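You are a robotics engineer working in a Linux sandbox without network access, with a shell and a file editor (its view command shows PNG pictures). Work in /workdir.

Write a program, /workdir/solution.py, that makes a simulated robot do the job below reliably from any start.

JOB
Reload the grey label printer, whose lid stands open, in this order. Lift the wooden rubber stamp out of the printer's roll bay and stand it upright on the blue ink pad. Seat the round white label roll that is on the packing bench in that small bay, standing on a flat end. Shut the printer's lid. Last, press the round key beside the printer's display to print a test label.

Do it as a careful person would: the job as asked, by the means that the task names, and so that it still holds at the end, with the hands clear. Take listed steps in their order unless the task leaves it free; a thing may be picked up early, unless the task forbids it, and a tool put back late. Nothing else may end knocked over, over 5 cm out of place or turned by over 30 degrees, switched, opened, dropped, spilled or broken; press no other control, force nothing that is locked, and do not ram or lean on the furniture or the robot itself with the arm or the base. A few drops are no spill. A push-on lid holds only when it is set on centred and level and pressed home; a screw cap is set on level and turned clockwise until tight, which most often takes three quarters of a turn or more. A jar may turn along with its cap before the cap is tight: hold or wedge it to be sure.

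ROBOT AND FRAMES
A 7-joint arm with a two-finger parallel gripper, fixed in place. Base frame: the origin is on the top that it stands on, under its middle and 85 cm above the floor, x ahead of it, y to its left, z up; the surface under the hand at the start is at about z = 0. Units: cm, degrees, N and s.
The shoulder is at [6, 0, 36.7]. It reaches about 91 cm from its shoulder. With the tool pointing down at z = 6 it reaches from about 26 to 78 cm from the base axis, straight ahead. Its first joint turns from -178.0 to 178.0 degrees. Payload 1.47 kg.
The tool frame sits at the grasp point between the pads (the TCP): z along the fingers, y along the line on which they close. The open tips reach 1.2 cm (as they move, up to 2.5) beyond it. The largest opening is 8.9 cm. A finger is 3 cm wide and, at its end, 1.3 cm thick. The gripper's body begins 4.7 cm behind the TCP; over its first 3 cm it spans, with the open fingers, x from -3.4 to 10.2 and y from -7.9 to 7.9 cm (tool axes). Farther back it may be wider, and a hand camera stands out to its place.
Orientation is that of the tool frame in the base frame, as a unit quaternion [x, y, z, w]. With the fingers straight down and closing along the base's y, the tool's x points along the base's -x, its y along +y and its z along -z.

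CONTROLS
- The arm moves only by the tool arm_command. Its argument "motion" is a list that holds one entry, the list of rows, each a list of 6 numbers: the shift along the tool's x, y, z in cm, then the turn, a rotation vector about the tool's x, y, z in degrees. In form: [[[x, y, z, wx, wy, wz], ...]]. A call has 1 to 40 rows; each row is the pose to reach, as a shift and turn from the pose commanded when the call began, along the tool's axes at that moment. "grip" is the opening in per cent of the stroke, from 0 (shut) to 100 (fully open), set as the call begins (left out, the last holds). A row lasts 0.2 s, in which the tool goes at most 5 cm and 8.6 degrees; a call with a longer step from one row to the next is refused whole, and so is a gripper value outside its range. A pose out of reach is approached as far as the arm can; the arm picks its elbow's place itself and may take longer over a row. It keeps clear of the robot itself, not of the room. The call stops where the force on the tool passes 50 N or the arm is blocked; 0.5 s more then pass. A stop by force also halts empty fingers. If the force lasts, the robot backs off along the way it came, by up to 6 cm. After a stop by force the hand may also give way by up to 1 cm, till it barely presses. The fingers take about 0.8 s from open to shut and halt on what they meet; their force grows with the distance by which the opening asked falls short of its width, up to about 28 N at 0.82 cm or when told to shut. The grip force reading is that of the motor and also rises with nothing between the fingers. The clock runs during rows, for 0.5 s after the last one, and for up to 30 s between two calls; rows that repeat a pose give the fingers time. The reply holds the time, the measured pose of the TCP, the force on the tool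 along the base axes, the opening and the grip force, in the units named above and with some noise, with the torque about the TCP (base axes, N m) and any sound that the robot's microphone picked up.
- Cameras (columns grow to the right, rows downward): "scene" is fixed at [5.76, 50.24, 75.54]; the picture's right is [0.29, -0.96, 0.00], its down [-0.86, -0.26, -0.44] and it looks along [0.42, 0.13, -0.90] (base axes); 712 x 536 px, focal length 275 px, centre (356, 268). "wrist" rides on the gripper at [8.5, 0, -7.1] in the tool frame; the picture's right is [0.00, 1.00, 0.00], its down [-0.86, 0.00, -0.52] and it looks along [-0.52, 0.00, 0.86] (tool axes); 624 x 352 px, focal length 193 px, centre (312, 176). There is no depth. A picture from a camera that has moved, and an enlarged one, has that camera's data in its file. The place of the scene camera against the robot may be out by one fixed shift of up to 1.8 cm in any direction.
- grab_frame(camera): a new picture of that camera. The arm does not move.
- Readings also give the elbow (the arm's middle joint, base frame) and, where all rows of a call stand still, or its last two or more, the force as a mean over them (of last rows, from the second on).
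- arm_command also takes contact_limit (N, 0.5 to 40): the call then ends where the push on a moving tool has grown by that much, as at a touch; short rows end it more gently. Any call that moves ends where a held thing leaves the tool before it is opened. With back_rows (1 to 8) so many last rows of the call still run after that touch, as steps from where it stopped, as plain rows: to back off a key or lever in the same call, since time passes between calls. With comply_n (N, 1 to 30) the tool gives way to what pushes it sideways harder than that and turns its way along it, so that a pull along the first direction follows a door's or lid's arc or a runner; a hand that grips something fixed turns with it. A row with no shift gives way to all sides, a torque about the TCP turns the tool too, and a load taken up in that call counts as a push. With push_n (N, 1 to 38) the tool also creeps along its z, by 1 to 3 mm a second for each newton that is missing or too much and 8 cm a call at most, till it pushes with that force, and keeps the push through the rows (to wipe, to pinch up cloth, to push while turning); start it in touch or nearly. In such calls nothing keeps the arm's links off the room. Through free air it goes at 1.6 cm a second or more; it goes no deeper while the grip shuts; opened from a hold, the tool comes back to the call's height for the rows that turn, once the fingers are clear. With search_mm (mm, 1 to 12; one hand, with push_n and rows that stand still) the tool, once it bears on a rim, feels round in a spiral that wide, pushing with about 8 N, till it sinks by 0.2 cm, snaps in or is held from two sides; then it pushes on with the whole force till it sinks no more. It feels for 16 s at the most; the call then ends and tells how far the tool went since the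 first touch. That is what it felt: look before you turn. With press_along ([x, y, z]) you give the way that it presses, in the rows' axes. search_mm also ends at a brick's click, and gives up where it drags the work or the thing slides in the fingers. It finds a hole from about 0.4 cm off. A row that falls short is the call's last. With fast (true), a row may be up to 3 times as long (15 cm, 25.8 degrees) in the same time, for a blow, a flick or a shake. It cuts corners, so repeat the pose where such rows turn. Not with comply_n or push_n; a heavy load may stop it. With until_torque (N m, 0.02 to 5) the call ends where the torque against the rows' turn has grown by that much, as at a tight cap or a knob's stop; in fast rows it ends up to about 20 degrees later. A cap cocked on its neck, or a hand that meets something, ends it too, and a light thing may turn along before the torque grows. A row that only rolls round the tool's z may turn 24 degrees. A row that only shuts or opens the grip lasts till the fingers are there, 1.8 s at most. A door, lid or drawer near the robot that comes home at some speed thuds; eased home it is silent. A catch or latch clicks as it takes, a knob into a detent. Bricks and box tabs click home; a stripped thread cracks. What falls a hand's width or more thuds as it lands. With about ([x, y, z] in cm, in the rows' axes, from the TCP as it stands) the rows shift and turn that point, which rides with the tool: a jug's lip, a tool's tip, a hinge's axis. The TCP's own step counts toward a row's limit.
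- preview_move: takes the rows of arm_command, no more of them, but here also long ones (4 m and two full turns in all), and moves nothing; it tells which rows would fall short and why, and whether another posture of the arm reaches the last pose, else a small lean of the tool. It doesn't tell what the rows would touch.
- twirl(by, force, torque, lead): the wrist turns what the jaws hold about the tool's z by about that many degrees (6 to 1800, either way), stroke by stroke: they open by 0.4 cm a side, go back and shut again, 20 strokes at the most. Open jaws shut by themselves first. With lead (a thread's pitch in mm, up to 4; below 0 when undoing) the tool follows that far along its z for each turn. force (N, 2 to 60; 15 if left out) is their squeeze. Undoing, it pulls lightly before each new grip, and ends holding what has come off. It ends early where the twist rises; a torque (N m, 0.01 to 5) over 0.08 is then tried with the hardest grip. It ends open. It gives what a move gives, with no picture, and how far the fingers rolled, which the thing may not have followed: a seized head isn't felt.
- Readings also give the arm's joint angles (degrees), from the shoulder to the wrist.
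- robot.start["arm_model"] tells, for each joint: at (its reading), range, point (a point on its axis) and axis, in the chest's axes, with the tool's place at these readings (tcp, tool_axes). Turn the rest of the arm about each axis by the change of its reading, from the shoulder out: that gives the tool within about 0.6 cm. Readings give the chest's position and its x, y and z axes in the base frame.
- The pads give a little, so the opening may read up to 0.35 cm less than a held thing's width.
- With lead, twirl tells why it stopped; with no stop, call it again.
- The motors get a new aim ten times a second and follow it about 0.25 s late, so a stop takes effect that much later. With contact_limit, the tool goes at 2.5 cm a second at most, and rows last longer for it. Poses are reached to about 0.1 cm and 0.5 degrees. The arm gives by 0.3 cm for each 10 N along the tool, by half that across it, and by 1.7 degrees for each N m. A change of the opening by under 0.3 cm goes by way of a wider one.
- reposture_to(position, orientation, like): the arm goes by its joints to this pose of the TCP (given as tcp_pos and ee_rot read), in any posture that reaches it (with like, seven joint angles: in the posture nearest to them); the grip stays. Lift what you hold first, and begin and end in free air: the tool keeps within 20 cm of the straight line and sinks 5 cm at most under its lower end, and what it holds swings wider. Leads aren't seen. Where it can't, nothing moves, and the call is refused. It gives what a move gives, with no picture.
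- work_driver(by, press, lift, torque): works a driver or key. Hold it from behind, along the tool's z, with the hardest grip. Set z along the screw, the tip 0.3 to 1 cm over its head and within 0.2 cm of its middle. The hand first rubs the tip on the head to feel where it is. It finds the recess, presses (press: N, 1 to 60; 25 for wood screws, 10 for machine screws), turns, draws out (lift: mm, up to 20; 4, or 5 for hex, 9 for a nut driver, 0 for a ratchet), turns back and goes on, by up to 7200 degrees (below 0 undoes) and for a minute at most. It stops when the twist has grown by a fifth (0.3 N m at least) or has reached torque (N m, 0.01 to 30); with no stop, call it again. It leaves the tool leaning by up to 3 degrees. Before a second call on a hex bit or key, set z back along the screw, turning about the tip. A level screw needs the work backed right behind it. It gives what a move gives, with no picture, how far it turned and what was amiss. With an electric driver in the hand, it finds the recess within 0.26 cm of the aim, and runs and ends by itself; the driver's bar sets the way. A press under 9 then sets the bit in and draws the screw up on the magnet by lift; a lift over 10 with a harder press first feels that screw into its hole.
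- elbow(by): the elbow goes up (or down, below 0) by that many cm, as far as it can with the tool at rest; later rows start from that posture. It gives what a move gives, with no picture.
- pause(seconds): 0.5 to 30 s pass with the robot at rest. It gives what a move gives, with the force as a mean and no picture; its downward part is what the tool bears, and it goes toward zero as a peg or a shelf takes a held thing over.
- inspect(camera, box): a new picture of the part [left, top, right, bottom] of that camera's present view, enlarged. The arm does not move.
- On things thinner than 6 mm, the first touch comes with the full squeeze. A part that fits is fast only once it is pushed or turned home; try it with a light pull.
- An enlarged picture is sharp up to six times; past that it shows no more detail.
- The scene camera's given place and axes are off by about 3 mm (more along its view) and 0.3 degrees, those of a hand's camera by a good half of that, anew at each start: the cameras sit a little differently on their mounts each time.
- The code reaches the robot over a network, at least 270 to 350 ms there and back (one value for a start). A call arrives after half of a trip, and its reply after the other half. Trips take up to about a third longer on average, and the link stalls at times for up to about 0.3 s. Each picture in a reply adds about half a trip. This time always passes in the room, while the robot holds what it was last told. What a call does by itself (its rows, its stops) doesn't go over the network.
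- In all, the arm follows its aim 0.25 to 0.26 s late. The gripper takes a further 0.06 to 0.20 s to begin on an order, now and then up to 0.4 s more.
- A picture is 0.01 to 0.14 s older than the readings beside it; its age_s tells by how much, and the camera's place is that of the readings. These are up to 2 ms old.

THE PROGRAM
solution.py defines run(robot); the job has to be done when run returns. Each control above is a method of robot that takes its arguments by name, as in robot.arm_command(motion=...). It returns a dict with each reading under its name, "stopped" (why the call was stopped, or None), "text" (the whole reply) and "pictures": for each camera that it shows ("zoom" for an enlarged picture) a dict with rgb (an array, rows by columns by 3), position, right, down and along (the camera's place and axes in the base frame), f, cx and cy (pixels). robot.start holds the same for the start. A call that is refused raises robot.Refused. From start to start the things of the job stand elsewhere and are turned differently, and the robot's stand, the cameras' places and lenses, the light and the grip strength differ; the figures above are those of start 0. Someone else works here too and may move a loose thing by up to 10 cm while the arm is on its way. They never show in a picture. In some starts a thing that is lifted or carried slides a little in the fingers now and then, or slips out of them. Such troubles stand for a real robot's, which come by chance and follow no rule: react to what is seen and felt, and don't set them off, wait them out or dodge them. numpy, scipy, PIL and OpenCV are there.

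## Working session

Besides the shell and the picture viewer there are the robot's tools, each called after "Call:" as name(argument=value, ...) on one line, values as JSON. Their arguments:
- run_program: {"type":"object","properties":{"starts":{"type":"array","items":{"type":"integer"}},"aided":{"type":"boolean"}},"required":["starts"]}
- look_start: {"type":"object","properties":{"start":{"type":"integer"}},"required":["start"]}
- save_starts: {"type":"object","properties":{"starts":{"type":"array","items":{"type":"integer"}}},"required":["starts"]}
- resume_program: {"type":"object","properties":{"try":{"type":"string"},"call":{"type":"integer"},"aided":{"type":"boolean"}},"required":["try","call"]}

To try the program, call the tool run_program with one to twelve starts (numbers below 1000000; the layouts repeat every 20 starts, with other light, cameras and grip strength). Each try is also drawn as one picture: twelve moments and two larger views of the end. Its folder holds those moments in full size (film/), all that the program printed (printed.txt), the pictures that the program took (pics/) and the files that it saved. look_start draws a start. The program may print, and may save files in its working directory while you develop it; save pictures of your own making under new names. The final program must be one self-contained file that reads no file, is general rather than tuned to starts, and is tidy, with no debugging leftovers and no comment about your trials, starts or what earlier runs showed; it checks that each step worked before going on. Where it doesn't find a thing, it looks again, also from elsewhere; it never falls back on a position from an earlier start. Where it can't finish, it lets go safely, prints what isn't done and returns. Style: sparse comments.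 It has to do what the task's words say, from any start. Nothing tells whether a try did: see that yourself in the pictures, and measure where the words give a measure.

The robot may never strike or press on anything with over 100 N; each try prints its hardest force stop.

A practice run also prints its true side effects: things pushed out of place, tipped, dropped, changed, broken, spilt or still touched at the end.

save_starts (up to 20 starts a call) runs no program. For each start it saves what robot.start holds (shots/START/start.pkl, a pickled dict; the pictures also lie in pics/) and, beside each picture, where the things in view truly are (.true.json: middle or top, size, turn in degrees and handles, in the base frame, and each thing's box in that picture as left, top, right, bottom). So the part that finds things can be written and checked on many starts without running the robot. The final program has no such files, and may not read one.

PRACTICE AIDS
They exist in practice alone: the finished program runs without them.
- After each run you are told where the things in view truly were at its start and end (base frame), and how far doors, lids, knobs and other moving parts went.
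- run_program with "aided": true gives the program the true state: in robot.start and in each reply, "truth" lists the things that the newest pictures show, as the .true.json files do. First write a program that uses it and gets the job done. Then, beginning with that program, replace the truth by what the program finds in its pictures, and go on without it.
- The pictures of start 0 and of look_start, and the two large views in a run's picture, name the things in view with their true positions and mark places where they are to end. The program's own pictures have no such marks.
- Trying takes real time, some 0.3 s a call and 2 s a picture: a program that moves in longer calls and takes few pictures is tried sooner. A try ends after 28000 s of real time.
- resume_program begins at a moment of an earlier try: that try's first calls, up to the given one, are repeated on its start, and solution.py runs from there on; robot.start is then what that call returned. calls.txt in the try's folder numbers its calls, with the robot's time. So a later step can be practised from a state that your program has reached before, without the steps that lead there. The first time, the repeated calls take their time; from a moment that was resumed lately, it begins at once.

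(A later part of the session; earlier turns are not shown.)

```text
truly, at the end (base frame, cm): rubber stamp middle [72.8, 10.5, 5.3], turned 64.0 degrees; ink pad top [72.8, 10.6, 1.4], turned -140.0 degrees; label roll middle [50.0, 45.8, 4.4], turned 54.0 degrees; printer lid middle [50.0, 54.9, 16.1], turned to 110.0 degrees (shut 0.0, open 110.0); print key middle [54.5, 34.5, 10.0], slid to -0.0 (shut 0.0, open 0.2); label printer middle [50.0, 39.5, 5.0], turned 0.0 degrees; label printer cord middle [37.8, 51.7, 0.9]; label printer plug middle [30.4, 55.0, 5.0], turned 90.0 degrees; roller outfeed button middle [25.0, 42.0, 10.8], slid to -0.0 (shut 0.0, open 0.4); speed dial middle [23.0, 49.2, 11.4], turned to 60.0 degrees (shut 0.0, open 120.0); check scale middle [75.0, 46.3, 3.5], turned 0.0 degrees; roller return button middle [19.0, 42.0, 10.8], slid to -0.0 (shut 0.0, open 0.4); scale power key middle [78.5, 35.0, 5.2], slid to -0.0 (shut 0.0, open 0.2); sponge middle [34.0, 19.0, 1.6]; marker pen middle [20.0, 31.0, 0.9], turned 6.0 degrees; end barrier switch middle [12.0, 49.2, 11.4], turned to 0.0 degrees (shut 0.0, open 70.0)
truly, parts that move: printer lid turns from 0 (shut) to 110 (open) degrees: 110 at the start, 110 to 110 on the way, 110 at the end; print key slides from 0 (shut) to 2 (open) mm: -0 at the start, -0 to -0 on the way, -0 at the end; roller outfeed button slides from 0 (shut) to 4 (open) mm: -0 at the start, -0 to -0 on the way, -0 at the end; roller return button slides from 0 (shut) to 4 (open) mm: -0 at the start, -0 to -0 on the way, -0 at the end; reset button slides from 0 (shut) to 4 (open) mm: -0 at the start, -0 to -0 on the way, -0 at the end; speed dial turns from 0 (shut) to 120 (open) degrees: 60 at the start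, 60 to 60 on the way, 60 at the end; end barrier switch turns from 0 (shut) to 70 (open) degrees: 0 at the start, 0 to 0 on the way, 0 at the end; stop button slides from 0 (shut) to 4 (open) mm: -0 at the start, -0 to -0 on the way, -0 at the end
  inhand lifted 24.1 [ 0.1 -0.1  2.1] tilt 1 yaw -85 w 2.97 28.5
  inhand half 27.6 [ 0.1 -0.   2.1] tilt 1 yaw -84 w 2.97 27.4
  inhand there 31.2 [ 0.  -0.   2.2] tilt 1 yaw -85 w 2.97 28.1
  inhand down 34.5 [-0.  -0.   2.1] tilt 1 yaw -85 w 2.97 27.6
{'name': 'rubber stamp', 'centre': [72.8, 10.5, 5.3], 'size': [6.2, 3.2, 7.8], 'yaw': 64.0, 'tilt': 0, 'foot_top_z': [1.4, 9.2], 'handles': [[72.8, 10.5, 7.5]]}
roll 53.7 [45.67, 3.75, 5.6] F [0.4, -0.4, 0.5] w 7.98 27.6 J [5, 23, 0, 142, 0, 13, 0] []
  inhand lifted 55.8 [-0.1  0.   2.4] tilt 0 yaw -36 w 7.98 27.9
  inhand half 59.3 [-0.1 -0.   2.4] tilt 0 yaw -37 w 7.98 27.8
  inhand there 63.0 [-0.  -0.   2.4] tilt 1 yaw -37 w 7.98 27.7
  inhand down 70.6 [-0.   0.   2.4] tilt 0 yaw -37 w 7.98 27.6
{'name': 'label roll', 'centre': [50.0, 45.8, 4.4], 'size': [8.4, 8.0, 6.4], 'yaw': 54.0, 'tilt': 0, 'foot_top_z': [1.2, 7.6]} [0.  0.  4.4]

start 4: the program ran to its end; ended at 70 s after 39 calls; force stops 0; side effects: none; picture: runs/007_start4/film.png
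truly, at the start (base frame, cm): rubber stamp middle [6.5, 64.2, 5.1], turned 45.0 degrees; ink pad top [51.6, 58.2, 1.4], turned -108.0 degrees; label roll middle [43.2, 47.6, 3.2], turned 50.0 degrees; printer roll bay top [6.5, 64.2, 1.2], turned 45.0 degrees; printer lid middle [0.1, 70.6, 16.1], turned to 110.0 degrees (shut 0.0, open 110.0); print key middle [17.7, 59.4, 10.0], slid to -0.0 (shut 0.0, open 0.2); roller return button middle [-12.7, 39.6, 10.8], slid to -0.0 (shut 0.0, open 0.4); roller outfeed button middle [-8.5, 43.8, 10.8], slid to -0.0 (shut 0.0, open 0.4); reset button middle [-18.0, 34.3, 10.8], slid to -0.0 (shut 0.0, open 0.4); speed dial middle [-15.0, 47.5, 11.4], turned to 60.0 degrees (shut 0.0, open 120.0); end barrier switch middle [-22.8, 39.7, 11.4], turned to 0.0 degrees (shut 0.0, open 70.0); stop button middle [-21.9, 30.4, 10.8], slid to -0.0 (shut 0.0, open 0.4); start button middle [-25.8, 26.5, 10.8], slid to -0.0 (shut 0.0, open 0.4); direction switch middle [-29.8, 32.7, 11.4], turned to 0.0 degrees (shut 0.0, open 70.0); emergency stop button middle [-31.8, 21.9, 13.0], slid to 0.0 (shut 0.0, open 1.2); marker pen middle [-4.2, 32.5, 0.9], turned 51.0 degrees
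truly, at the end (base frame, cm): rubber stamp middle [27.1, 47.9, 3.9], turned 116.0 degrees; ink pad top [51.6, 58.2, 1.4], turned -108.0 degrees; label roll middle [6.5, 64.0, 4.4], turned -47.0 degrees; printer lid middle [0.1, 70.6, 16.1], turned to 110.0 degrees (shut 0.0, open 110.0); print key middle [17.7, 59.4, 10.0], slid to -0.0 (shut 0.0, open 0.2); label printer middle [11.0, 59.8, 5.0], turned 45.0 degrees; label printer cord middle [-6.3, 59.8, 0.9]; label printer plug middle [-13.9, 56.8, 5.0], turned 135.0 degrees; roller outfeed button middle [-8.5, 43.8, 10.8], slid to -0.0 (shut 0.0, open 0.4); speed dial middle [-15.0, 47.5, 11.4], turned to 60.0 degrees (shut 0.0, open 120.0); check scale middle [23.9, 82.2, 3.5], turned 45.0 degrees; scale power key middle [34.3, 76.7, 5.2], slid to -0.0 (shut 0.0, open 0.2); sponge middle [14.1, 33.9, 1.6]; tare key middle [37.1, 79.5, 5.2], slid to -0.0 (shut 0.0, open 0.2); marker pen middle [-4.2, 32.5, 0.9], turned 51.0 degrees; spray bottle trigger middle [27.8, 101.4, 22.5], turned to -0.0 degrees (shut 0.0, open 20.0)
truly, parts that move: printer lid turns from 0 (shut) to 110 (open) degrees: 110 at the start, 110 to 110 on the way, 110 at the end; print key slides from 0 (shut) to 2 (open) mm: -0 at the start, -0 to -0 on the way, -0 at the end; roller return button slides from 0 (shut) to 4 (open) mm: -0 at the start, -0 to -0 on the way, -0 at the end; roller outfeed button slides from 0 (shut) to 4 (open) mm: -0 at the start, -0 to -0 on the way, -0 at the end; reset button slides from 0 (shut) to 4 (open) mm: -0 at the start, -0 to -0 on the way, -0 at the end; speed dial turns from 0 (shut) to 120 (open) degrees: 60 at the start, 60 to 60 on the way, 60 at the end; end barrier switch turns from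 0 (shut) to 70 (open) degrees: 0 at the start, 0 to 0 on the way, 0 at the end; stop button slides from 0 (shut) to 4 (open) mm: -0 at the start, -0 to -0 on the way, -0 at the end
  inhand lifted 19.8 [ 0.1 -0.   2.2] tilt 0 yaw -90 w 3.09 27.2
  inhand half 22.6 [0.  0.1 2. ] tilt 0 yaw 90 w 3.09 26.8
  inhand there 25.7 [-0.1  0.1  2.2] tilt 0 yaw 90 w 3.09 26.8
  inhand down 29.0 [-0.  -0.   2.2] tilt 0 yaw 90 w 3.09 27.1
{'name': 'rubber stamp', 'centre': [27.1, 47.9, 3.9], 'size': [6.2, 3.2, 7.8], 'yaw': 116.0, 'tilt': 0, 'foot_top_z': [0.0, 7.8], 'handles': [[27.1, 47.9, 6.1]]}
roll 48.5 [43.24, 47.56, 5.51] F [0.4, 0.6, -0.5] w 8.09 26.5 J [55, 48, -4, 93, 4, 38, -2] []
  inhand lifted 50.7 [-0.   0.   2.3] tilt 0 yaw -2 w 8.09 26.9
  inhand half 53.8 [-0.1 -0.1  2.3] tilt 0 yaw -2 w 8.09 26.9
  inhand there 57.0 [ 0.1 -0.   2.3] tilt 0 yaw -2 w 8.09 26.6
  inhand down 64.4 [0.  0.  2.3] tilt 0 yaw -2 w 8.09 26.6
{'name': 'label roll', 'centre': [6.5, 64.0, 4.4], 'size': [8.4, 8.0, 6.4], 'yaw': -47.0, 'tilt': 0, 'foot_top_z': [1.2, 7.6]} [-0.1 -0.1  4.4]

start 5: the program ran to its end; ended at 69 s after 38 calls; force stops 0; side effects: none; picture: runs/007_start5/film.png
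truly, at the start (base frame, cm): rubber stamp middle [10.1, 60.7, 5.1], turned 45.0 degrees; ink pad top [51.3, 37.0, 1.4], turned -1.0 degrees; label roll middle [42.3, 23.2, 3.2], turned -87.0 degrees; printer roll bay top [10.1, 60.7, 1.2], turned 45.0 degrees; printer lid middle [3.6, 67.1, 16.1], turned to 110.0 degrees (shut 0.0, open 110.0); print key middle [21.2, 55.9, 10.0], slid to -0.0 (shut 0.0, open 0.2); roller outfeed button middle [-4.9, 40.3, 10.8], slid to -0.0 (shut 0.0, open 0.4); speed dial middle [-11.4, 44.0, 11.4], turned to 60.0 degrees (shut 0.0, open 120.0); roller return button middle [-9.2, 36.1, 10.8], slid to -0.0 (shut 0.0, open 0.4); end barrier switch middle [-19.2, 36.2, 11.4], turned to 0.0 degrees (shut 0.0, open 70.0); reset button middle [-14.5, 30.8, 10.8], slid to -0.0 (shut 0.0, open 0.4); label printer plug middle [-10.3, 53.3, 5.0], turned 135.0 degrees; stop button middle [-18.4, 26.9, 10.8], slid to -0.0 (shut 0.0, open 0.4); direction switch middle [-26.3, 29.1, 11.4], turned to 0.0 degrees (shut 0.0, open 70.0); label printer cord middle [-2.8, 56.2, 0.9]; label printer middle [14.5, 56.2, 5.0], turned 45.0 degrees
truly, at the end (base frame, cm): rubber stamp middle [51.4, 37.2, 5.3], turned 89.0 degrees; ink pad top [51.3, 37.0, 1.4], turned -1.0 degrees; label roll middle [10.0, 60.9, 4.4], turned -164.0 degrees; printer lid middle [3.6, 67.1, 16.1], turned to 110.0 degrees (shut 0.0, open 110.0); print key middle [21.2, 55.9, 10.0], slid to -0.0 (shut 0.0, open 0.2); label printer middle [14.5, 56.2, 5.0], turned 45.0 degrees; label printer cord middle [-2.8, 56.2, 0.9]; label printer plug middle [-10.3, 53.3, 5.0], turned 135.0 degrees; roller outfeed button middle [-4.9, 40.3, 10.8], slid to -0.0 (shut 0.0, open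 0.4); speed dial middle [-11.4, 44.0, 11.4], turned to 60.0 degrees (shut 0.0, open 120.0); check scale middle [27.4, 78.7, 3.5], turned 45.0 degrees; roller return button middle [-9.2, 36.1, 10.8], slid to -0.0 (shut 0.0, open 0.4); scale power key middle [37.8, 73.2, 5.2], slid to -0.0 (shut 0.0, open 0.2); sponge middle [17.7, 30.4, 1.6]; tare key middle [40.7, 76.0, 5.2], slid to -0.0 (shut 0.0, open 0.2); marker pen middle [-0.7, 29.0, 0.9], turned 51.0 degrees
truly, parts that move: printer lid turns from 0 (shut) to 110 (open) degrees: 110 at the start, 110 to 110 on the way, 110 at the end; print key slides from 0 (shut) to 2 (open) mm: -0 at the start, -0 to -0 on the way, -0 at the end; roller outfeed button slides from 0 (shut) to 4 (open) mm: -0 at the start, -0 to -0 on the way, -0 at the end; speed dial turns from 0 (shut) to 120 (open) degrees: 60 at the start, 60 to 60 on the way, 60 at the end; roller return button slides from 0 (shut) to 4 (open) mm: -0 at the start, -0 to -0 on the way, -0 at the end; end barrier switch turns from 0 (shut) to 70 (open) degrees: 0 at the start, 0 to 0 on the way, 0 at the end; reset button slides from 0 (shut) to 4 (open) mm: -0 at the start, -0 to -0 on the way, -0 at the end; stop button slides from 0 (shut) to 4 (open) mm: -0 at the start, -0 to -0 on the way, -0 at the end
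  inhand lifted 20.2 [ 0.1 -0.1  2.2] tilt 0 yaw -90 w 3.14 27.5
  inhand half 23.9 [ 0.1 -0.   2.3] tilt 0 yaw 90 w 3.14 27.9
  inhand there 27.5 [ 0.  -0.   2.2] tilt 0 yaw 89 w 3.14 27.5
  inhand down 30.5 [ 0.  -0.   2.3] tilt 0 yaw 89 w 3.14 27.8
{'name': 'rubber stamp', 'centre': [51.4, 37.2, 5.3], 'size': [6.2, 3.2, 7.8], 'yaw': 89.0, 'tilt': 0, 'foot_top_z': [1.4, 9.2], 'handles': [[51.4, 37.2, 7.5]]}
roll 48.1 [42.44, 23.16, 5.66] F [0.2, 0.6, 0.3] w 8.32 27.3 J [42, 26, -8, 135, 11, 18, -9] []
  inhand lifted 50.1 [-0.2 -0.   2.5] tilt 0 yaw 61 w 8.32 27.6
  inhand half 53.6 [-0.3  0.   2.5] tilt 0 yaw 61 w 8.32 28.0
  inhand there 57.5 [-0.1 -0.   2.4] tilt 0 yaw 61 w 8.32 28.3
  inhand down 64.7 [-0.2 -0.   2.5] tilt 0 yaw 61 w 8.32 27.7
{'name': 'label roll', 'centre': [10.0, 60.9, 4.4], 'size': [8.4, 8.0, 6.4], 'yaw': -164.0, 'tilt': 0, 'foot_top_z': [1.2, 7.6]} [0.1 0.2 4.4]

start 6: the program ran to its end; ended at 71 s after 39 calls; force stops 0; side effects: none; picture: runs/007_start6/film.png
truly, at the start (base frame, cm): rubber stamp middle [10.1, 60.7, 5.1], turned 45.0 degrees; ink pad top [59.8, 51.5, 1.4], turned 96.0 degrees; label roll middle [37.1, 55.9, 3.2], turned -96.0 degrees; printer roll bay top [10.1, 60.7, 1.2], turned 45.0 degrees; printer lid middle [3.6, 67.1, 16.1], turned to 110.0 degrees (shut 0.0, open 110.0); print key middle [21.2, 55.9, 10.0], slid to -0.0 (shut 0.0, open 0.2); roller outfeed button middle [-4.9, 40.3, 10.8], slid to -0.0 (shut 0.0, open 0.4); speed dial middle [-11.4, 44.0, 11.4], turned to 60.0 degrees (shut 0.0, open 120.0); roller return button middle [-9.2, 36.1, 10.8], slid to -0.0 (shut 0.0, open 0.4); end barrier switch middle [-19.2, 36.2, 11.4], turned to 0.0 degrees (shut 0.0,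 open 70.0); reset button middle [-14.5, 30.8, 10.8], slid to -0.0 (shut 0.0, open 0.4); stop button middle [-18.4, 26.9, 10.8], slid to -0.0 (shut 0.0, open 0.4); label printer plug middle [-10.3, 53.3, 5.0], turned 135.0 degrees; direction switch middle [-26.3, 29.1, 11.4], turned to 0.0 degrees (shut 0.0, open 70.0); start button middle [-22.3, 23.0, 10.8], slid to -0.0 (shut 0.0, open 0.4); marker pen middle [-0.7, 29.0, 0.9], turned 51.0 degrees
truly, at the end (base frame, cm): rubber stamp middle [30.6, 44.4, 3.9], turned 111.0 degrees; ink pad top [59.8, 51.5, 1.4], turned 96.0 degrees; label roll middle [10.0, 60.7, 4.4], turned 159.0 degrees; printer lid middle [3.6, 67.1, 16.1], turned to 110.0 degrees (shut 0.0, open 110.0); print key middle [21.2, 55.9, 10.0], slid to -0.0 (shut 0.0, open 0.2); label printer middle [14.5, 56.2, 5.0], turned 45.0 degrees; label printer cord middle [-2.8, 56.2, 0.9]; label printer plug middle [-10.3, 53.3, 5.0], turned 135.0 degrees; roller outfeed button middle [-4.9, 40.3, 10.8], slid to -0.0 (shut 0.0, open 0.4); speed dial middle [-11.4, 44.0, 11.4], turned to 60.0 degrees (shut 0.0, open 120.0); check scale middle [27.4, 78.7, 3.5], turned 45.0 degrees; roller return button middle [-9.2, 36.1, 10.8], slid to -0.0 (shut 0.0, open 0.4); scale power key middle [37.8, 73.2, 5.2], slid to -0.0 (shut 0.0, open 0.2); sponge middle [17.7, 30.4, 1.6]; tare key middle [40.7, 76.0, 5.2], slid to -0.0 (shut 0.0, open 0.2); marker pen middle [-0.7, 29.0, 0.9], turned 51.0 degrees
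truly, parts that move: printer lid turns from 0 (shut) to 110 (open) degrees: 110 at the start, 110 to 110 on the way, 110 at the end; print key slides from 0 (shut) to 2 (open) mm: -0 at the start, -0 to -0 on the way, -0 at the end; roller outfeed button slides from 0 (shut) to 4 (open) mm: -0 at the start, -0 to -0 on the way, -0 at the end; speed dial turns from 0 (shut) to 120 (open) degrees: 60 at the start, 60 to 60 on the way, 60 at the end; roller return button slides from 0 (shut) to 4 (open) mm: -0 at the start, -0 to -0 on the way, -0 at the end; end barrier switch turns from 0 (shut) to 70 (open) degrees: 0 at the start, 0 to 0 on the way, 0 at the end; reset button slides from 0 (shut) to 4 (open) mm: -0 at the start, -0 to -0 on the way, -0 at the end; stop button slides from 0 (shut) to 4 (open) mm: -0 at the start, -0 to -0 on the way, -0 at the end
  inhand lifted 21.6 [0.  0.  2.4] tilt 0 yaw 90 w 3.11 28.2
  inhand half 24.6 [0.1 0.  2.3] tilt 1 yaw 90 w 3.11 28.2
  inhand there 27.7 [0.  0.  2.4] tilt 0 yaw 90 w 3.11 27.9
  inhand down 30.8 [0.1 0.  2.4] tilt 0 yaw 90 w 3.11 28.0
{'name': 'rubber stamp', 'centre': [30.6, 44.4, 3.9], 'size': [6.2, 3.2, 7.8], 'yaw': 111.0, 'tilt': 0, 'foot_top_z': [0.0, 7.8], 'handles': [[30.6, 44.4, 6.1]]}
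roll 49.6 [37.11, 55.93, 5.55] F [1.7, 0.2, -0.6] w 8.35 27.9 J [60, 54, 0, 80, 0, 44, 0] []
  inhand lifted 51.8 [-0.1 -0.   2.3] tilt 0 yaw 24 w 8.35 28.1
  inhand half 55.2 [-0.1  0.   2.4] tilt 0 yaw 24 w 8.35 27.2
  inhand there 58.6 [-0.1 -0.   2.2] tilt 0 yaw 24 w 8.35 27.8
  inhand down 66.1 [-0.1  0.   2.4] tilt 0 yaw 24 w 8.35 27.1
{'name': 'label roll', 'centre': [10.0, 60.7, 4.4], 'size': [8.4, 8.0, 6.4], 'yaw': 159.0, 'tilt': 0, 'foot_top_z': [1.2, 7.6]} [-0.1  0.1  4.4]

start 7: the program ran to its end; ended at 69 s after 39 calls; force stops 0; side effects: none; picture: runs/007_start7/film.png
truly, at the start (base frame, cm): rubber stamp middle [39.2, 30.0, 0.1], turned 90.0 degrees; ink pad top [69.9, 50.9, -3.6], turned -116.0 degrees; label roll middle [77.4, 13.9, -1.8], turned -4.0 degrees; printer roll bay top [39.2, 30.0, -3.8], turned 90.0 degrees; printer lid middle [30.1, 30.0, 11.1], turned to 110.0 degrees (shut 0.0, open 110.0); print key middle [50.5, 34.5, 5.0], slid to -0.0 (shut 0.0, open 0.2); speed dial middle [35.8, 3.0, 6.4], turned to 60.0 degrees (shut 0.0, open 120.0); roller outfeed button middle [43.0, 5.0, 5.8], slid to -0.0 (shut 0.0, open 0.4); roller return button middle [43.0, -1.0, 5.8], slid to -0.0 (shut 0.0, open 0.4); end barrier switch middle [35.8, -8.0, 6.4], turned to 0.0 degrees (shut 0.0, open 70.0); reset button middle [43.0, -8.5, 5.8], slid to -0.0 (shut 0.0, open 0.4); label printer plug middle [30.0, 10.4, 0.0], turned -180.0 degrees; stop button middle [43.0, -14.0, 5.8], slid to -0.0 (shut 0.0, open 0.4)
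truly, at the end (base frame, cm): rubber stamp middle [65.3, 32.9, -1.1], turned 75.0 degrees; ink pad top [69.9, 50.9, -3.6], turned -116.0 degrees; label roll middle [39.7, 30.0, -0.6], turned -16.0 degrees; printer roll bay top [39.2, 30.0, -3.8], turned 90.0 degrees; printer lid middle [30.1, 30.0, 11.1], turned to 110.0 degrees (shut 0.0, open 110.0); print key middle [50.5, 34.5, 5.0], slid to -0.0 (shut 0.0, open 0.2); label printer middle [45.5, 30.0, 0.0], turned 90.0 degrees; label printer cord middle [33.3, 17.8, -4.1]; label printer plug middle [30.0, 10.4, 0.0], turned -180.0 degrees; roller outfeed button middle [43.0, 5.0, 5.8], slid to -0.0 (shut 0.0, open 0.4); speed dial middle [35.8, 3.0, 6.4], turned to 60.0 degrees (shut 0.0, open 120.0); check scale middle [38.7, 55.0, -1.5], turned 90.0 degrees; roller return button middle [43.0, -1.0, 5.8], slid to -0.0 (shut 0.0, open 0.4); scale power key middle [50.0, 58.5, 0.2], slid to -0.0 (shut 0.0, open 0.2); sponge middle [66.0, 14.0, -3.4]; tare key middle [50.0, 62.5, 0.2], slid to -0.0 (shut 0.0, open 0.2)
truly, parts that move: printer lid turns from 0 (shut) to 110 (open) degrees: 110 at the start, 110 to 110 on the way, 110 at the end; print key slides from 0 (shut) to 2 (open) mm: -0 at the start, -0 to -0 on the way, -0 at the end; speed dial turns from 0 (shut) to 120 (open) degrees: 60 at the start, 60 to 60 on the way, 60 at the end; roller outfeed button slides from 0 (shut) to 4 (open) mm: -0 at the start, -0 to -0 on the way, -0 at the end; roller return button slides from 0 (shut) to 4 (open) mm: -0 at the start, -0 to -0 on the way, -0 at the end; end barrier switch turns from 0 (shut) to 70 (open) degrees: 0 at the start, 0 to 0 on the way, 0 at the end; reset button slides from 0 (shut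) to 4 (open) mm: -0 at the start, -0 to -0 on the way, -0 at the end; stop button slides from 0 (shut) to 4 (open) mm: -0 at the start, -0 to -0 on the way, -0 at the end
  inhand lifted 19.3 [0.  0.  2.2] tilt 0 yaw 90 w 3.11 27.8
  inhand half 22.2 [-0.1 -0.   2.1] tilt 0 yaw 90 w 3.11 28.0
  inhand there 25.3 [-0.1 -0.   2.1] tilt 0 yaw 86 w 3.07 27.7
  inhand down 28.5 [-0.1  0.   2.1] tilt 0 yaw 86 w 3.07 28.2
{'name': 'rubber stamp', 'centre': [65.3, 32.9, -1.1], 'size': [6.2, 3.2, 7.8], 'yaw': 75.0, 'tilt': 0, 'foot_top_z': [-5.0, 2.8], 'handles': [[65.3, 32.9, 1.1]]}
roll 48.2 [77.43, 13.89, 0.41] F [-0.4, -0.2, 0.7] w 8.39 27.6 J [14, 73, -5, 58, 7, 36, -3] []
  inhand lifted 50.4 [-0.5 -0.   2.2] tilt 0 yaw -16 w 8.39 27.6
  inhand half 53.9 [-0.5  0.1  2.2] tilt 1 yaw -16 w 8.39 27.5
  inhand there 57.1 [-0.4 -0.   2.2] tilt 0 yaw -16 w 8.39 27.9
  inhand down 64.6 [-0.6  0.   2.2] tilt 1 yaw -15 w 8.39 27.3
{'name': 'label roll', 'centre': [39.7, 30.0, -0.6], 'size': [8.4, 8.0, 6.4], 'yaw': -16.0, 'tilt': 0, 'foot_top_z': [-3.8, 2.6]} [ 0.  -0.5  4.4]

start 8: the program ran to its end; ended at 68 s after 38 calls; force stops 0; side effects: none; picture: runs/007_start8/film.png
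truly, at the start (base frame, cm): rubber stamp middle [10.1, 60.7, 5.1], turned 45.0 degrees; ink pad top [42.9, 54.6, 1.4], turned -96.0 degrees; label roll middle [32.4, 25.3, 3.2], turned 1.0 degrees; printer lid middle [3.6, 67.1, 16.1], turned to 110.0 degrees (shut 0.0, open 110.0); print key middle [21.2, 55.9, 10.0], slid to -0.0 (shut 0.0, open 0.2)
truly, at the end (base frame, cm): rubber stamp middle [42.9, 54.6, 5.3], turned 106.0 degrees; ink pad top [42.9, 54.6, 1.4], turned -96.0 degrees; label roll middle [10.2, 60.8, 4.4], turned -87.0 degrees; printer lid middle [3.6, 67.1, 16.1], turned to 110.0 degrees (shut 0.0, open 110.0); print key middle [21.2, 55.9, 10.0], slid to -0.0 (shut 0.0, open 0.2); label printer middle [14.5, 56.2, 5.0], turned 45.0 degrees; label printer cord middle [-2.8, 56.2, 0.9]; label printer plug middle [-10.3, 53.3, 5.0], turned 135.0 degrees; roller outfeed button middle [-4.9, 40.3, 10.8], slid to -0.0 (shut 0.0, open 0.4); speed dial middle [-11.4, 44.0, 11.4], turned to 60.0 degrees (shut 0.0, open 120.0); check scale middle [27.4, 78.7, 3.5], turned 45.0 degrees; roller return button middle [-9.2, 36.1, 10.8], slid to -0.0 (shut 0.0, open 0.4); scale power key middle [37.8, 73.2, 5.2], slid to -0.0 (shut 0.0, open 0.2); tare key middle [40.7, 76.0, 5.2], slid to -0.0 (shut 0.0, open 0.2); marker pen middle [-0.7, 29.0, 0.9], turned 51.0 degrees; end barrier switch middle [-19.2, 36.2, 11.4], turned to 0.0 degrees (shut 0.0, open 70.0)
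truly, parts that move: printer lid turns from 0 (shut) to 110 (open) degrees: 110 at the start, 110 to 110 on the way, 110 at the end; print key slides from 0 (shut) to 2 (open) mm: -0 at the start, -0 to -0 on the way, -0 at the end; roller outfeed button slides from 0 (shut) to 4 (open) mm: -0 at the start, -0 to -0 on the way, -0 at the end; scale power key slides from 0 (shut) to 2 (open) mm: -0 at the start, -0 to -0 on the way, -0 at the end; speed dial turns from 0 (shut) to 120 (open) degrees: 60 at the start, 60 to 60 on the way, 60 at the end; roller return button slides from 0 (shut) to 4 (open) mm: -0 at the start, -0 to -0 on the way, -0 at the end; tare key slides from 0 (shut) to 2 (open) mm: -0 at the start, -0 to -0 on the way, -0 at the end; left box flap turns from 0 (shut) to 90 (open) degrees: 90 at the start, 90 to 90 on the way, 90 at the end
  inhand lifted 19.8 [-0.1 -0.   2.2] tilt 0 yaw 90 w 3.1 24.6
  inhand half 23.0 [-0.1 -0.   2.3] tilt 0 yaw 90 w 3.1 24.8
  inhand there 26.2 [-0.  -0.   2.3] tilt 0 yaw -90 w 3.1 24.7
  inhand down 29.4 [-0.1  0.   2.2] tilt 0 yaw -90 w 3.1 24.7
{'name': 'rubber stamp', 'centre': [42.9, 54.6, 5.3], 'size': [6.2, 3.2, 7.8], 'yaw': 106.0, 'tilt': 0, 'foot_top_z': [1.4, 9.2], 'handles': [[42.9, 54.6, 7.5]]}
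roll 47.6 [32.38, 25.3, 5.49] F [-0.3, 0.0, 0.1] w 8.18 24.9 J [27, 21, 12, 148, -21, 11, 16] []
  inhand lifted 49.6 [ 0.1 -0.   2.2] tilt 0 yaw -42 w 8.18 24.3
  inhand half 52.9 [-0.1  0.   2.3] tilt 0 yaw -43 w 8.18 25.2
  inhand there 56.4 [ 0.  -0.   2.2] tilt 0 yaw -42 w 8.18 24.4
  inhand down 63.7 [0.  0.  2.3] tilt 0 yaw -42 w 8.18 24.9
{'name': 'label roll', 'centre': [10.2, 60.8, 4.4], 'size': [8.4, 8.0, 6.4], 'yaw': -87.0, 'tilt': 0, 'foot_top_z': [1.2, 7.6]} [0.1 0.  4.4]

start 10: the program ran to its end; ended at 72 s after 39 calls; force stops 0; side effects: none; picture: runs/007_start10/film.png
truly, at the start (base frame, cm): rubber stamp middle [45.0, 45.8, 5.1], turned 0.0 degrees; ink pad top [86.8, 11.1, 1.4], turned 99.0 degrees; label roll middle [54.1, 9.3, 3.2], turned 53.0 degrees; printer roll bay top [45.0, 45.8, 1.2], turned 0.0 degrees; printer lid middle [45.0, 54.9, 16.1], turned to 110.0 degrees (shut 0.0, open 110.0); print key middle [49.5, 34.5, 10.0], slid to -0.0 (shut 0.0, open 0.2); roller outfeed button middle [20.0, 42.0, 10.8], slid to -0.0 (shut 0.0, open 0.4); label printer middle [45.0, 39.5, 5.0], turned 0.0 degrees; speed dial middle [18.0, 49.2, 11.4], turned to 60.0 degrees (shut 0.0, open 120.0); roller return button middle [14.0, 42.0, 10.8], slid to -0.0 (shut 0.0, open 0.4)
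truly, at the end (base frame, cm): rubber stamp middle [48.1, 19.7, 3.9], turned 75.0 degrees; label roll middle [45.0, 45.8, 4.4], turned -48.0 degrees; printer lid middle [45.0, 54.9, 16.1], turned to 110.0 degrees (shut 0.0, open 110.0); print key middle [49.5, 34.5, 10.0], slid to -0.0 (shut 0.0, open 0.2); label printer middle [45.0, 39.5, 5.0], turned 0.0 degrees; label printer cord middle [32.8, 51.7, 0.9]; label printer plug middle [25.4, 55.0, 5.0], turned 90.0 degrees; roller outfeed button middle [20.0, 42.0, 10.8], slid to -0.0 (shut 0.0, open 0.4); speed dial middle [18.0, 49.2, 11.4], turned to 60.0 degrees (shut 0.0, open 120.0); check scale middle [70.0, 46.3, 3.5], turned 0.0 degrees; roller return button middle [14.0, 42.0, 10.8], slid to -0.0 (shut 0.0, open 0.4); scale power key middle [73.5, 35.0, 5.2], slid to -0.0 (shut 0.0, open 0.2); sponge middle [29.0, 19.0, 1.6]; tare key middle [77.5, 35.0, 5.2], slid to -0.0 (shut 0.0, open 0.2); marker pen middle [15.0, 31.0, 0.9], turned 6.0 degrees; reset button middle [6.5, 42.0, 10.8], slid to -0.0 (shut 0.0, open 0.4)
truly, parts that move: printer lid turns from 0 (shut) to 110 (open) degrees: 110 at the start, 110 to 110 on the way, 110 at the end; print key slides from 0 (shut) to 2 (open) mm: -0 at the start, -0 to -0 on the way, -0 at the end; roller outfeed button slides from 0 (shut) to 4 (open) mm: -0 at the start, -0 to -0 on the way, -0 at the end; speed dial turns from 0 (shut) to 120 (open) degrees: 60 at the start, 60 to 60 on the way, 60 at the end; roller return button slides from 0 (shut) to 4 (open) mm: -0 at the start, -0 to -0 on the way, -0 at the end; scale power key slides from 0 (shut) to 2 (open) mm: -0 at the start, -0 to -0 on the way, -0 at the end; tare key slides from 0 (shut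) to 2 (open) mm: -0 at the start, -0 to -0 on the way, -0 at the end; reset button slides from 0 (shut) to 4 (open) mm: -0 at the start, -0 to -0 on the way, -0 at the end
  inhand lifted 23.9 [ 0.1 -0.   2.2] tilt 0 yaw -90 w 3.11 28.3
  inhand half 26.8 [0.2 0.  2.2] tilt 1 yaw 90 w 3.11 27.7
  inhand there 29.9 [0.  0.1 2.2] tilt 0 yaw 90 w 3.11 28.3
  inhand down 33.2 [0.1 0.  2.2] tilt 0 yaw -90 w 3.11 27.5
{'name': 'rubber stamp', 'centre': [48.1, 19.7, 3.9], 'size': [6.2, 3.2, 7.8], 'yaw': 75.0, 'tilt': 0, 'foot_top_z': [0.0, 7.8], 'handles': [[48.1, 19.7, 6.1]]}
roll 51.2 [54.05, 9.33, 5.66] F [0.9, 0.9, 0.6] w 8.19 27.9 J [16, 33, -5, 123, 5, 24, -3] []
  inhand lifted 53.2 [ 0.  -0.   2.5] tilt 1 yaw 42 w 8.19 27.8
  inhand half 56.6 [ 0.1 -0.   2.4] tilt 0 yaw 42 w 8.19 27.5
  inhand there 59.8 [ 0.1 -0.   2.5] tilt 0 yaw 42 w 8.19 27.4
  inhand down 67.2 [0.  0.  2.5] tilt 0 yaw 42 w 8.19 28.2
{'name': 'label roll', 'centre': [45.0, 45.8, 4.4], 'size': [8.4, 8.0, 6.4], 'yaw': -48.0, 'tilt': 0, 'foot_top_z': [1.2, 7.6]} [0.  0.  4.4]

start 11: the program ran to its end; ended at 75 s after 41 calls; force stops 0; side effects: none; picture: runs/007_start11/film.png
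truly, at the start (base frame, cm): rubber stamp middle [50.0, 45.8, 5.1], turned 0.0 degrees; ink pad top [63.0, 19.5, 1.4], turned 156.0 degrees; label roll middle [63.0, -4.4, 3.2], turned -85.0 degrees; printer roll bay top [50.0, 45.8, 1.2], turned 0.0 degrees; printer lid middle [50.0, 54.9, 16.1], turned to 110.0 degrees (shut 0.0, open 110.0); print key middle [54.5, 34.5, 10.0], slid to -0.0 (shut 0.0, open 0.2); reset button middle [11.5, 42.0, 10.8], slid to -0.0 (shut 0.0, open 0.4); roller return button middle [19.0, 42.0, 10.8], slid to -0.0 (shut 0.0, open 0.4); stop button middle [6.0, 42.0, 10.8], slid to -0.0 (shut 0.0, open 0.4); end barrier switch middle [12.0, 49.2, 11.4], turned to 0.0 degrees (shut 0.0, open 70.0); roller outfeed button middle [25.0, 42.0, 10.8], slid to -0.0 (shut 0.0, open 0.4); speed dial middle [23.0, 49.2, 11.4], turned to 60.0 degrees (shut 0.0, open 120.0); start button middle [0.5, 42.0, 10.8], slid to -0.0 (shut 0.0, open 0.4); direction switch middle [2.0, 49.2, 11.4], turned to 0.0 degrees (shut 0.0, open 70.0); emergency stop button middle [-7.0, 43.0, 13.0], slid to 0.0 (shut 0.0, open 1.2); main switch middle [-7.0, 56.5, 11.3], turned to 90.0 degrees (shut 0.0, open 90.0)
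truly, at the end (base frame, cm): label roll middle [50.0, 45.8, 4.4], turned -171.0 degrees; printer lid middle [50.0, 54.9, 16.1], turned to 110.0 degrees (shut 0.0, open 110.0); print key middle [54.5, 34.5, 10.0], slid to -0.0 (shut 0.0, open 0.2); label printer middle [50.0, 39.5, 5.0], turned 0.0 degrees; label printer cord middle [37.8, 51.7, 0.9]; label printer plug middle [30.4, 55.0, 5.0], turned 90.0 degrees; roller outfeed button middle [25.0, 42.0, 10.8], slid to -0.0 (shut 0.0, open 0.4); speed dial middle [23.0, 49.2, 11.4], turned to 60.0 degrees (shut 0.0, open 120.0); check scale middle [75.0, 46.3, 3.5], turned 0.0 degrees; roller return button middle [19.0, 42.0, 10.8], slid to -0.0 (shut 0.0, open 0.4); scale power key middle [78.5, 35.0, 5.2], slid to -0.0 (shut 0.0, open 0.2); sponge middle [34.0, 19.0, 1.6]; ink pad middle [61.5, 16.2, 0.8], turned 155.0 degrees; marker pen middle [20.0, 31.0, 0.9], turned 6.0 degrees; end barrier switch middle [12.0, 49.2, 11.4], turned to 0.0 degrees (shut 0.0, open 70.0); reset button middle [11.5, 42.0, 10.8], slid to -0.0 (shut 0.0, open 0.4)
truly, parts that move: printer lid turns from 0 (shut) to 110 (open) degrees: 110 at the start, 110 to 110 on the way, 110 at the end; print key slides from 0 (shut) to 2 (open) mm: -0 at the start, -0 to -0 on the way, -0 at the end; reset button slides from 0 (shut) to 4 (open) mm: -0 at the start, -0 to -0 on the way, -0 at the end; roller return button slides from 0 (shut) to 4 (open) mm: -0 at the start, -0 to -0 on the way, -0 at the end; stop button slides from 0 (shut) to 4 (open) mm: -0 at the start, -0 to -0 on the way, -0 at the end; end barrier switch turns from 0 (shut) to 70 (open) degrees: 0 at the start, 0 to 0 on the way, 0 at the end; roller outfeed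 button slides from 0 (shut) to 4 (open) mm: -0 at the start, -0 to -0 on the way, -0 at the end; speed dial turns from 0 (shut) to 120 (open) degrees: 60 at the start, 60 to 60 on the way, 60 at the end
  inhand lifted 23.7 [0.1 0.  2.1] tilt 1 yaw -90 w 3.11 27.9
  inhand half 27.0 [ 0.  -0.   2.2] tilt 0 yaw -90 w 3.11 27.8
  inhand there 30.2 [0.  0.2 2.3] tilt 2 yaw -87 w 3.01 27.6
  inhand down 33.4 [0.1 0.1 2.2] tilt 2 yaw -87 w 3.01 28.1
{'name': 'rubber stamp', 'centre': [63.0, 19.4, 5.3], 'size': [6.2, 3.2, 7.8], 'yaw': 73.0, 'tilt': 0, 'foot_top_z': [1.4, 9.2], 'handles': [[63.0, 19.4, 7.5]]}
roll 52.2 [63.02, -4.4, 5.53] F [-0.6, 0.1, 0.6] w 8.29 27.7 J [1, 44, -6, 102, 8, 34, -5] []
  inhand lifted 54.3 [0.  0.1 2.3] tilt 1 yaw -81 w 8.29 27.7
  inhand half 58.1 [-0.   0.   2.3] tilt 0 yaw -80 w 8.29 27.0
  inhand there 61.6 [-0.  -0.   2.4] tilt 0 yaw -81 w 8.29 28.4
  inhand down 70.5 [ 0.  -0.   2.3] tilt 0 yaw -81 w 8.29 28.0
{'name': 'label roll', 'centre': [50.0, 45.8, 4.4], 'size': [8.4, 8.0, 6.4], 'yaw': -171.0, 'tilt': 0, 'foot_top_z': [1.2, 7.6]} [0.  0.  4.4]

start 12: the program ran to its end; ended at 76 s after 41 calls; force stops 0; side effects: none; picture: runs/007_start12/film.png
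truly, at the start (base frame, cm): rubber stamp middle [34.2, 35.0, 0.1], turned 90.0 degrees; ink pad top [63.2, 54.7, -3.6], turned -92.0 degrees; label roll middle [74.0, 18.5, -1.8], turned 89.0 degrees; printer roll bay top [34.2, 35.0, -3.8], turned 90.0 degrees; printer lid middle [25.1, 35.0, 11.1], turned to 110.0 degrees (shut 0.0, open 110.0); print key middle [45.5, 39.5, 5.0], slid to -0.0 (shut 0.0, open 0.2); label printer middle [40.5, 35.0, 0.0], turned 90.0 degrees; roller outfeed button middle [38.0, 10.0, 5.8], slid to -0.0 (shut 0.0, open 0.4); speed dial middle [30.8, 8.0, 6.4], turned to 60.0 degrees (shut 0.0, open 120.0)
truly, at the end (base frame, cm): rubber stamp middle [60.4, 38.1, -1.1], turned 86.0 degrees; ink pad top [63.2, 54.7, -3.6], turned -92.0 degrees; label roll middle [34.4, 34.9, -0.6], turned 73.0 degrees; printer lid middle [25.1, 35.0, 11.1], turned to 110.0 degrees (shut 0.0, open 110.0); print key middle [45.5, 39.5, 5.0], slid to -0.0 (shut 0.0, open 0.2); label printer middle [40.5, 35.0, 0.0], turned 90.0 degrees; label printer cord middle [28.3, 22.8, -4.1]; label printer plug middle [25.0, 15.4, 0.0], turned -180.0 degrees; roller outfeed button middle [38.0, 10.0, 5.8], slid to -0.0 (shut 0.0, open 0.4); speed dial middle [30.8, 8.0, 6.4], turned to 60.0 degrees (shut 0.0, open 120.0); check scale middle [33.7, 60.0, -1.5], turned 90.0 degrees; roller return button middle [38.0, 4.0, 5.8], slid to -0.0 (shut 0.0, open 0.4); scale power key middle [45.0, 63.5, 0.2], slid to -0.0 (shut 0.0, open 0.2); sponge middle [61.0, 19.0, -3.4]; tare key middle [45.0, 67.5, 0.2], slid to -0.0 (shut 0.0, open 0.2); marker pen middle [49.0, 5.0, -4.1], turned 96.0 degrees
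truly, parts that move: printer lid turns from 0 (shut) to 110 (open) degrees: 110 at the start, 110 to 110 on the way, 110 at the end; print key slides from 0 (shut) to 2 (open) mm: -0 at the start, -0 to -0 on the way, -0 at the end; roller outfeed button slides from 0 (shut) to 4 (open) mm: -0 at the start, -0 to -0 on the way, -0 at the end; speed dial turns from 0 (shut) to 120 (open) degrees: 60 at the start, 60 to 60 on the way, 60 at the end; roller return button slides from 0 (shut) to 4 (open) mm: -0 at the start, -0 to -0 on the way, -0 at the end; scale power key slides from 0 (shut) to 2 (open) mm: -0 at the start, -0 to -0 on the way, -0 at the end; spray bottle trigger turns from 0 (shut) to 20 (open) degrees: -0 at the start, -0 to -0 on the way, -0 at the end; tare key slides from 0 (shut) to 2 (open) mm: -0 at the start, -0 to -0 on the way, -0 at the end
  inhand lifted 20.5 [0.2 0.  2.2] tilt 0 yaw -89 w 3.11 28.1
  inhand half 23.6 [0.1 0.1 2.2] tilt 0 yaw -90 w 3.11 27.8
  inhand there 27.0 [0.1 0.  2.2] tilt 0 yaw -89 w 3.11 27.9
  inhand down 30.2 [0.2 0.  2.2] tilt 0 yaw -89 w 3.11 27.9
{'name': 'rubber stamp', 'centre': [60.4, 38.1, -1.1], 'size': [6.2, 3.2, 7.8], 'yaw': 86.0, 'tilt': 0, 'foot_top_z': [-5.0, 2.8], 'handles': [[60.4, 38.1, 1.1]]}
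roll 53.2 [73.89, 18.46, 0.63] F [0.7, 0.8, -0.4] w 8.04 28.1 J [13, 67, 2, 70, -3, 30, 1] []
  inhand lifted 55.5 [-0.4  0.   2.4] tilt 0 yaw 73 w 8.04 27.4
  inhand half 59.2 [-0.4  0.   2.4] tilt 0 yaw 73 w 8.04 27.6
  inhand there 63.1 [-0.3  0.1  2.4] tilt 0 yaw 73 w 8.04 27.9
  inhand down 70.7 [-0.4 -0.   2.4] tilt 0 yaw 73 w 8.01 27.7
{'name': 'label roll', 'centre': [34.4, 34.9, -0.6], 'size': [8.4, 8.0, 6.4], 'yaw': 73.0, 'tilt': 0, 'foot_top_z': [-3.8, 2.6]} [-0.1 -0.2  4.4]
```

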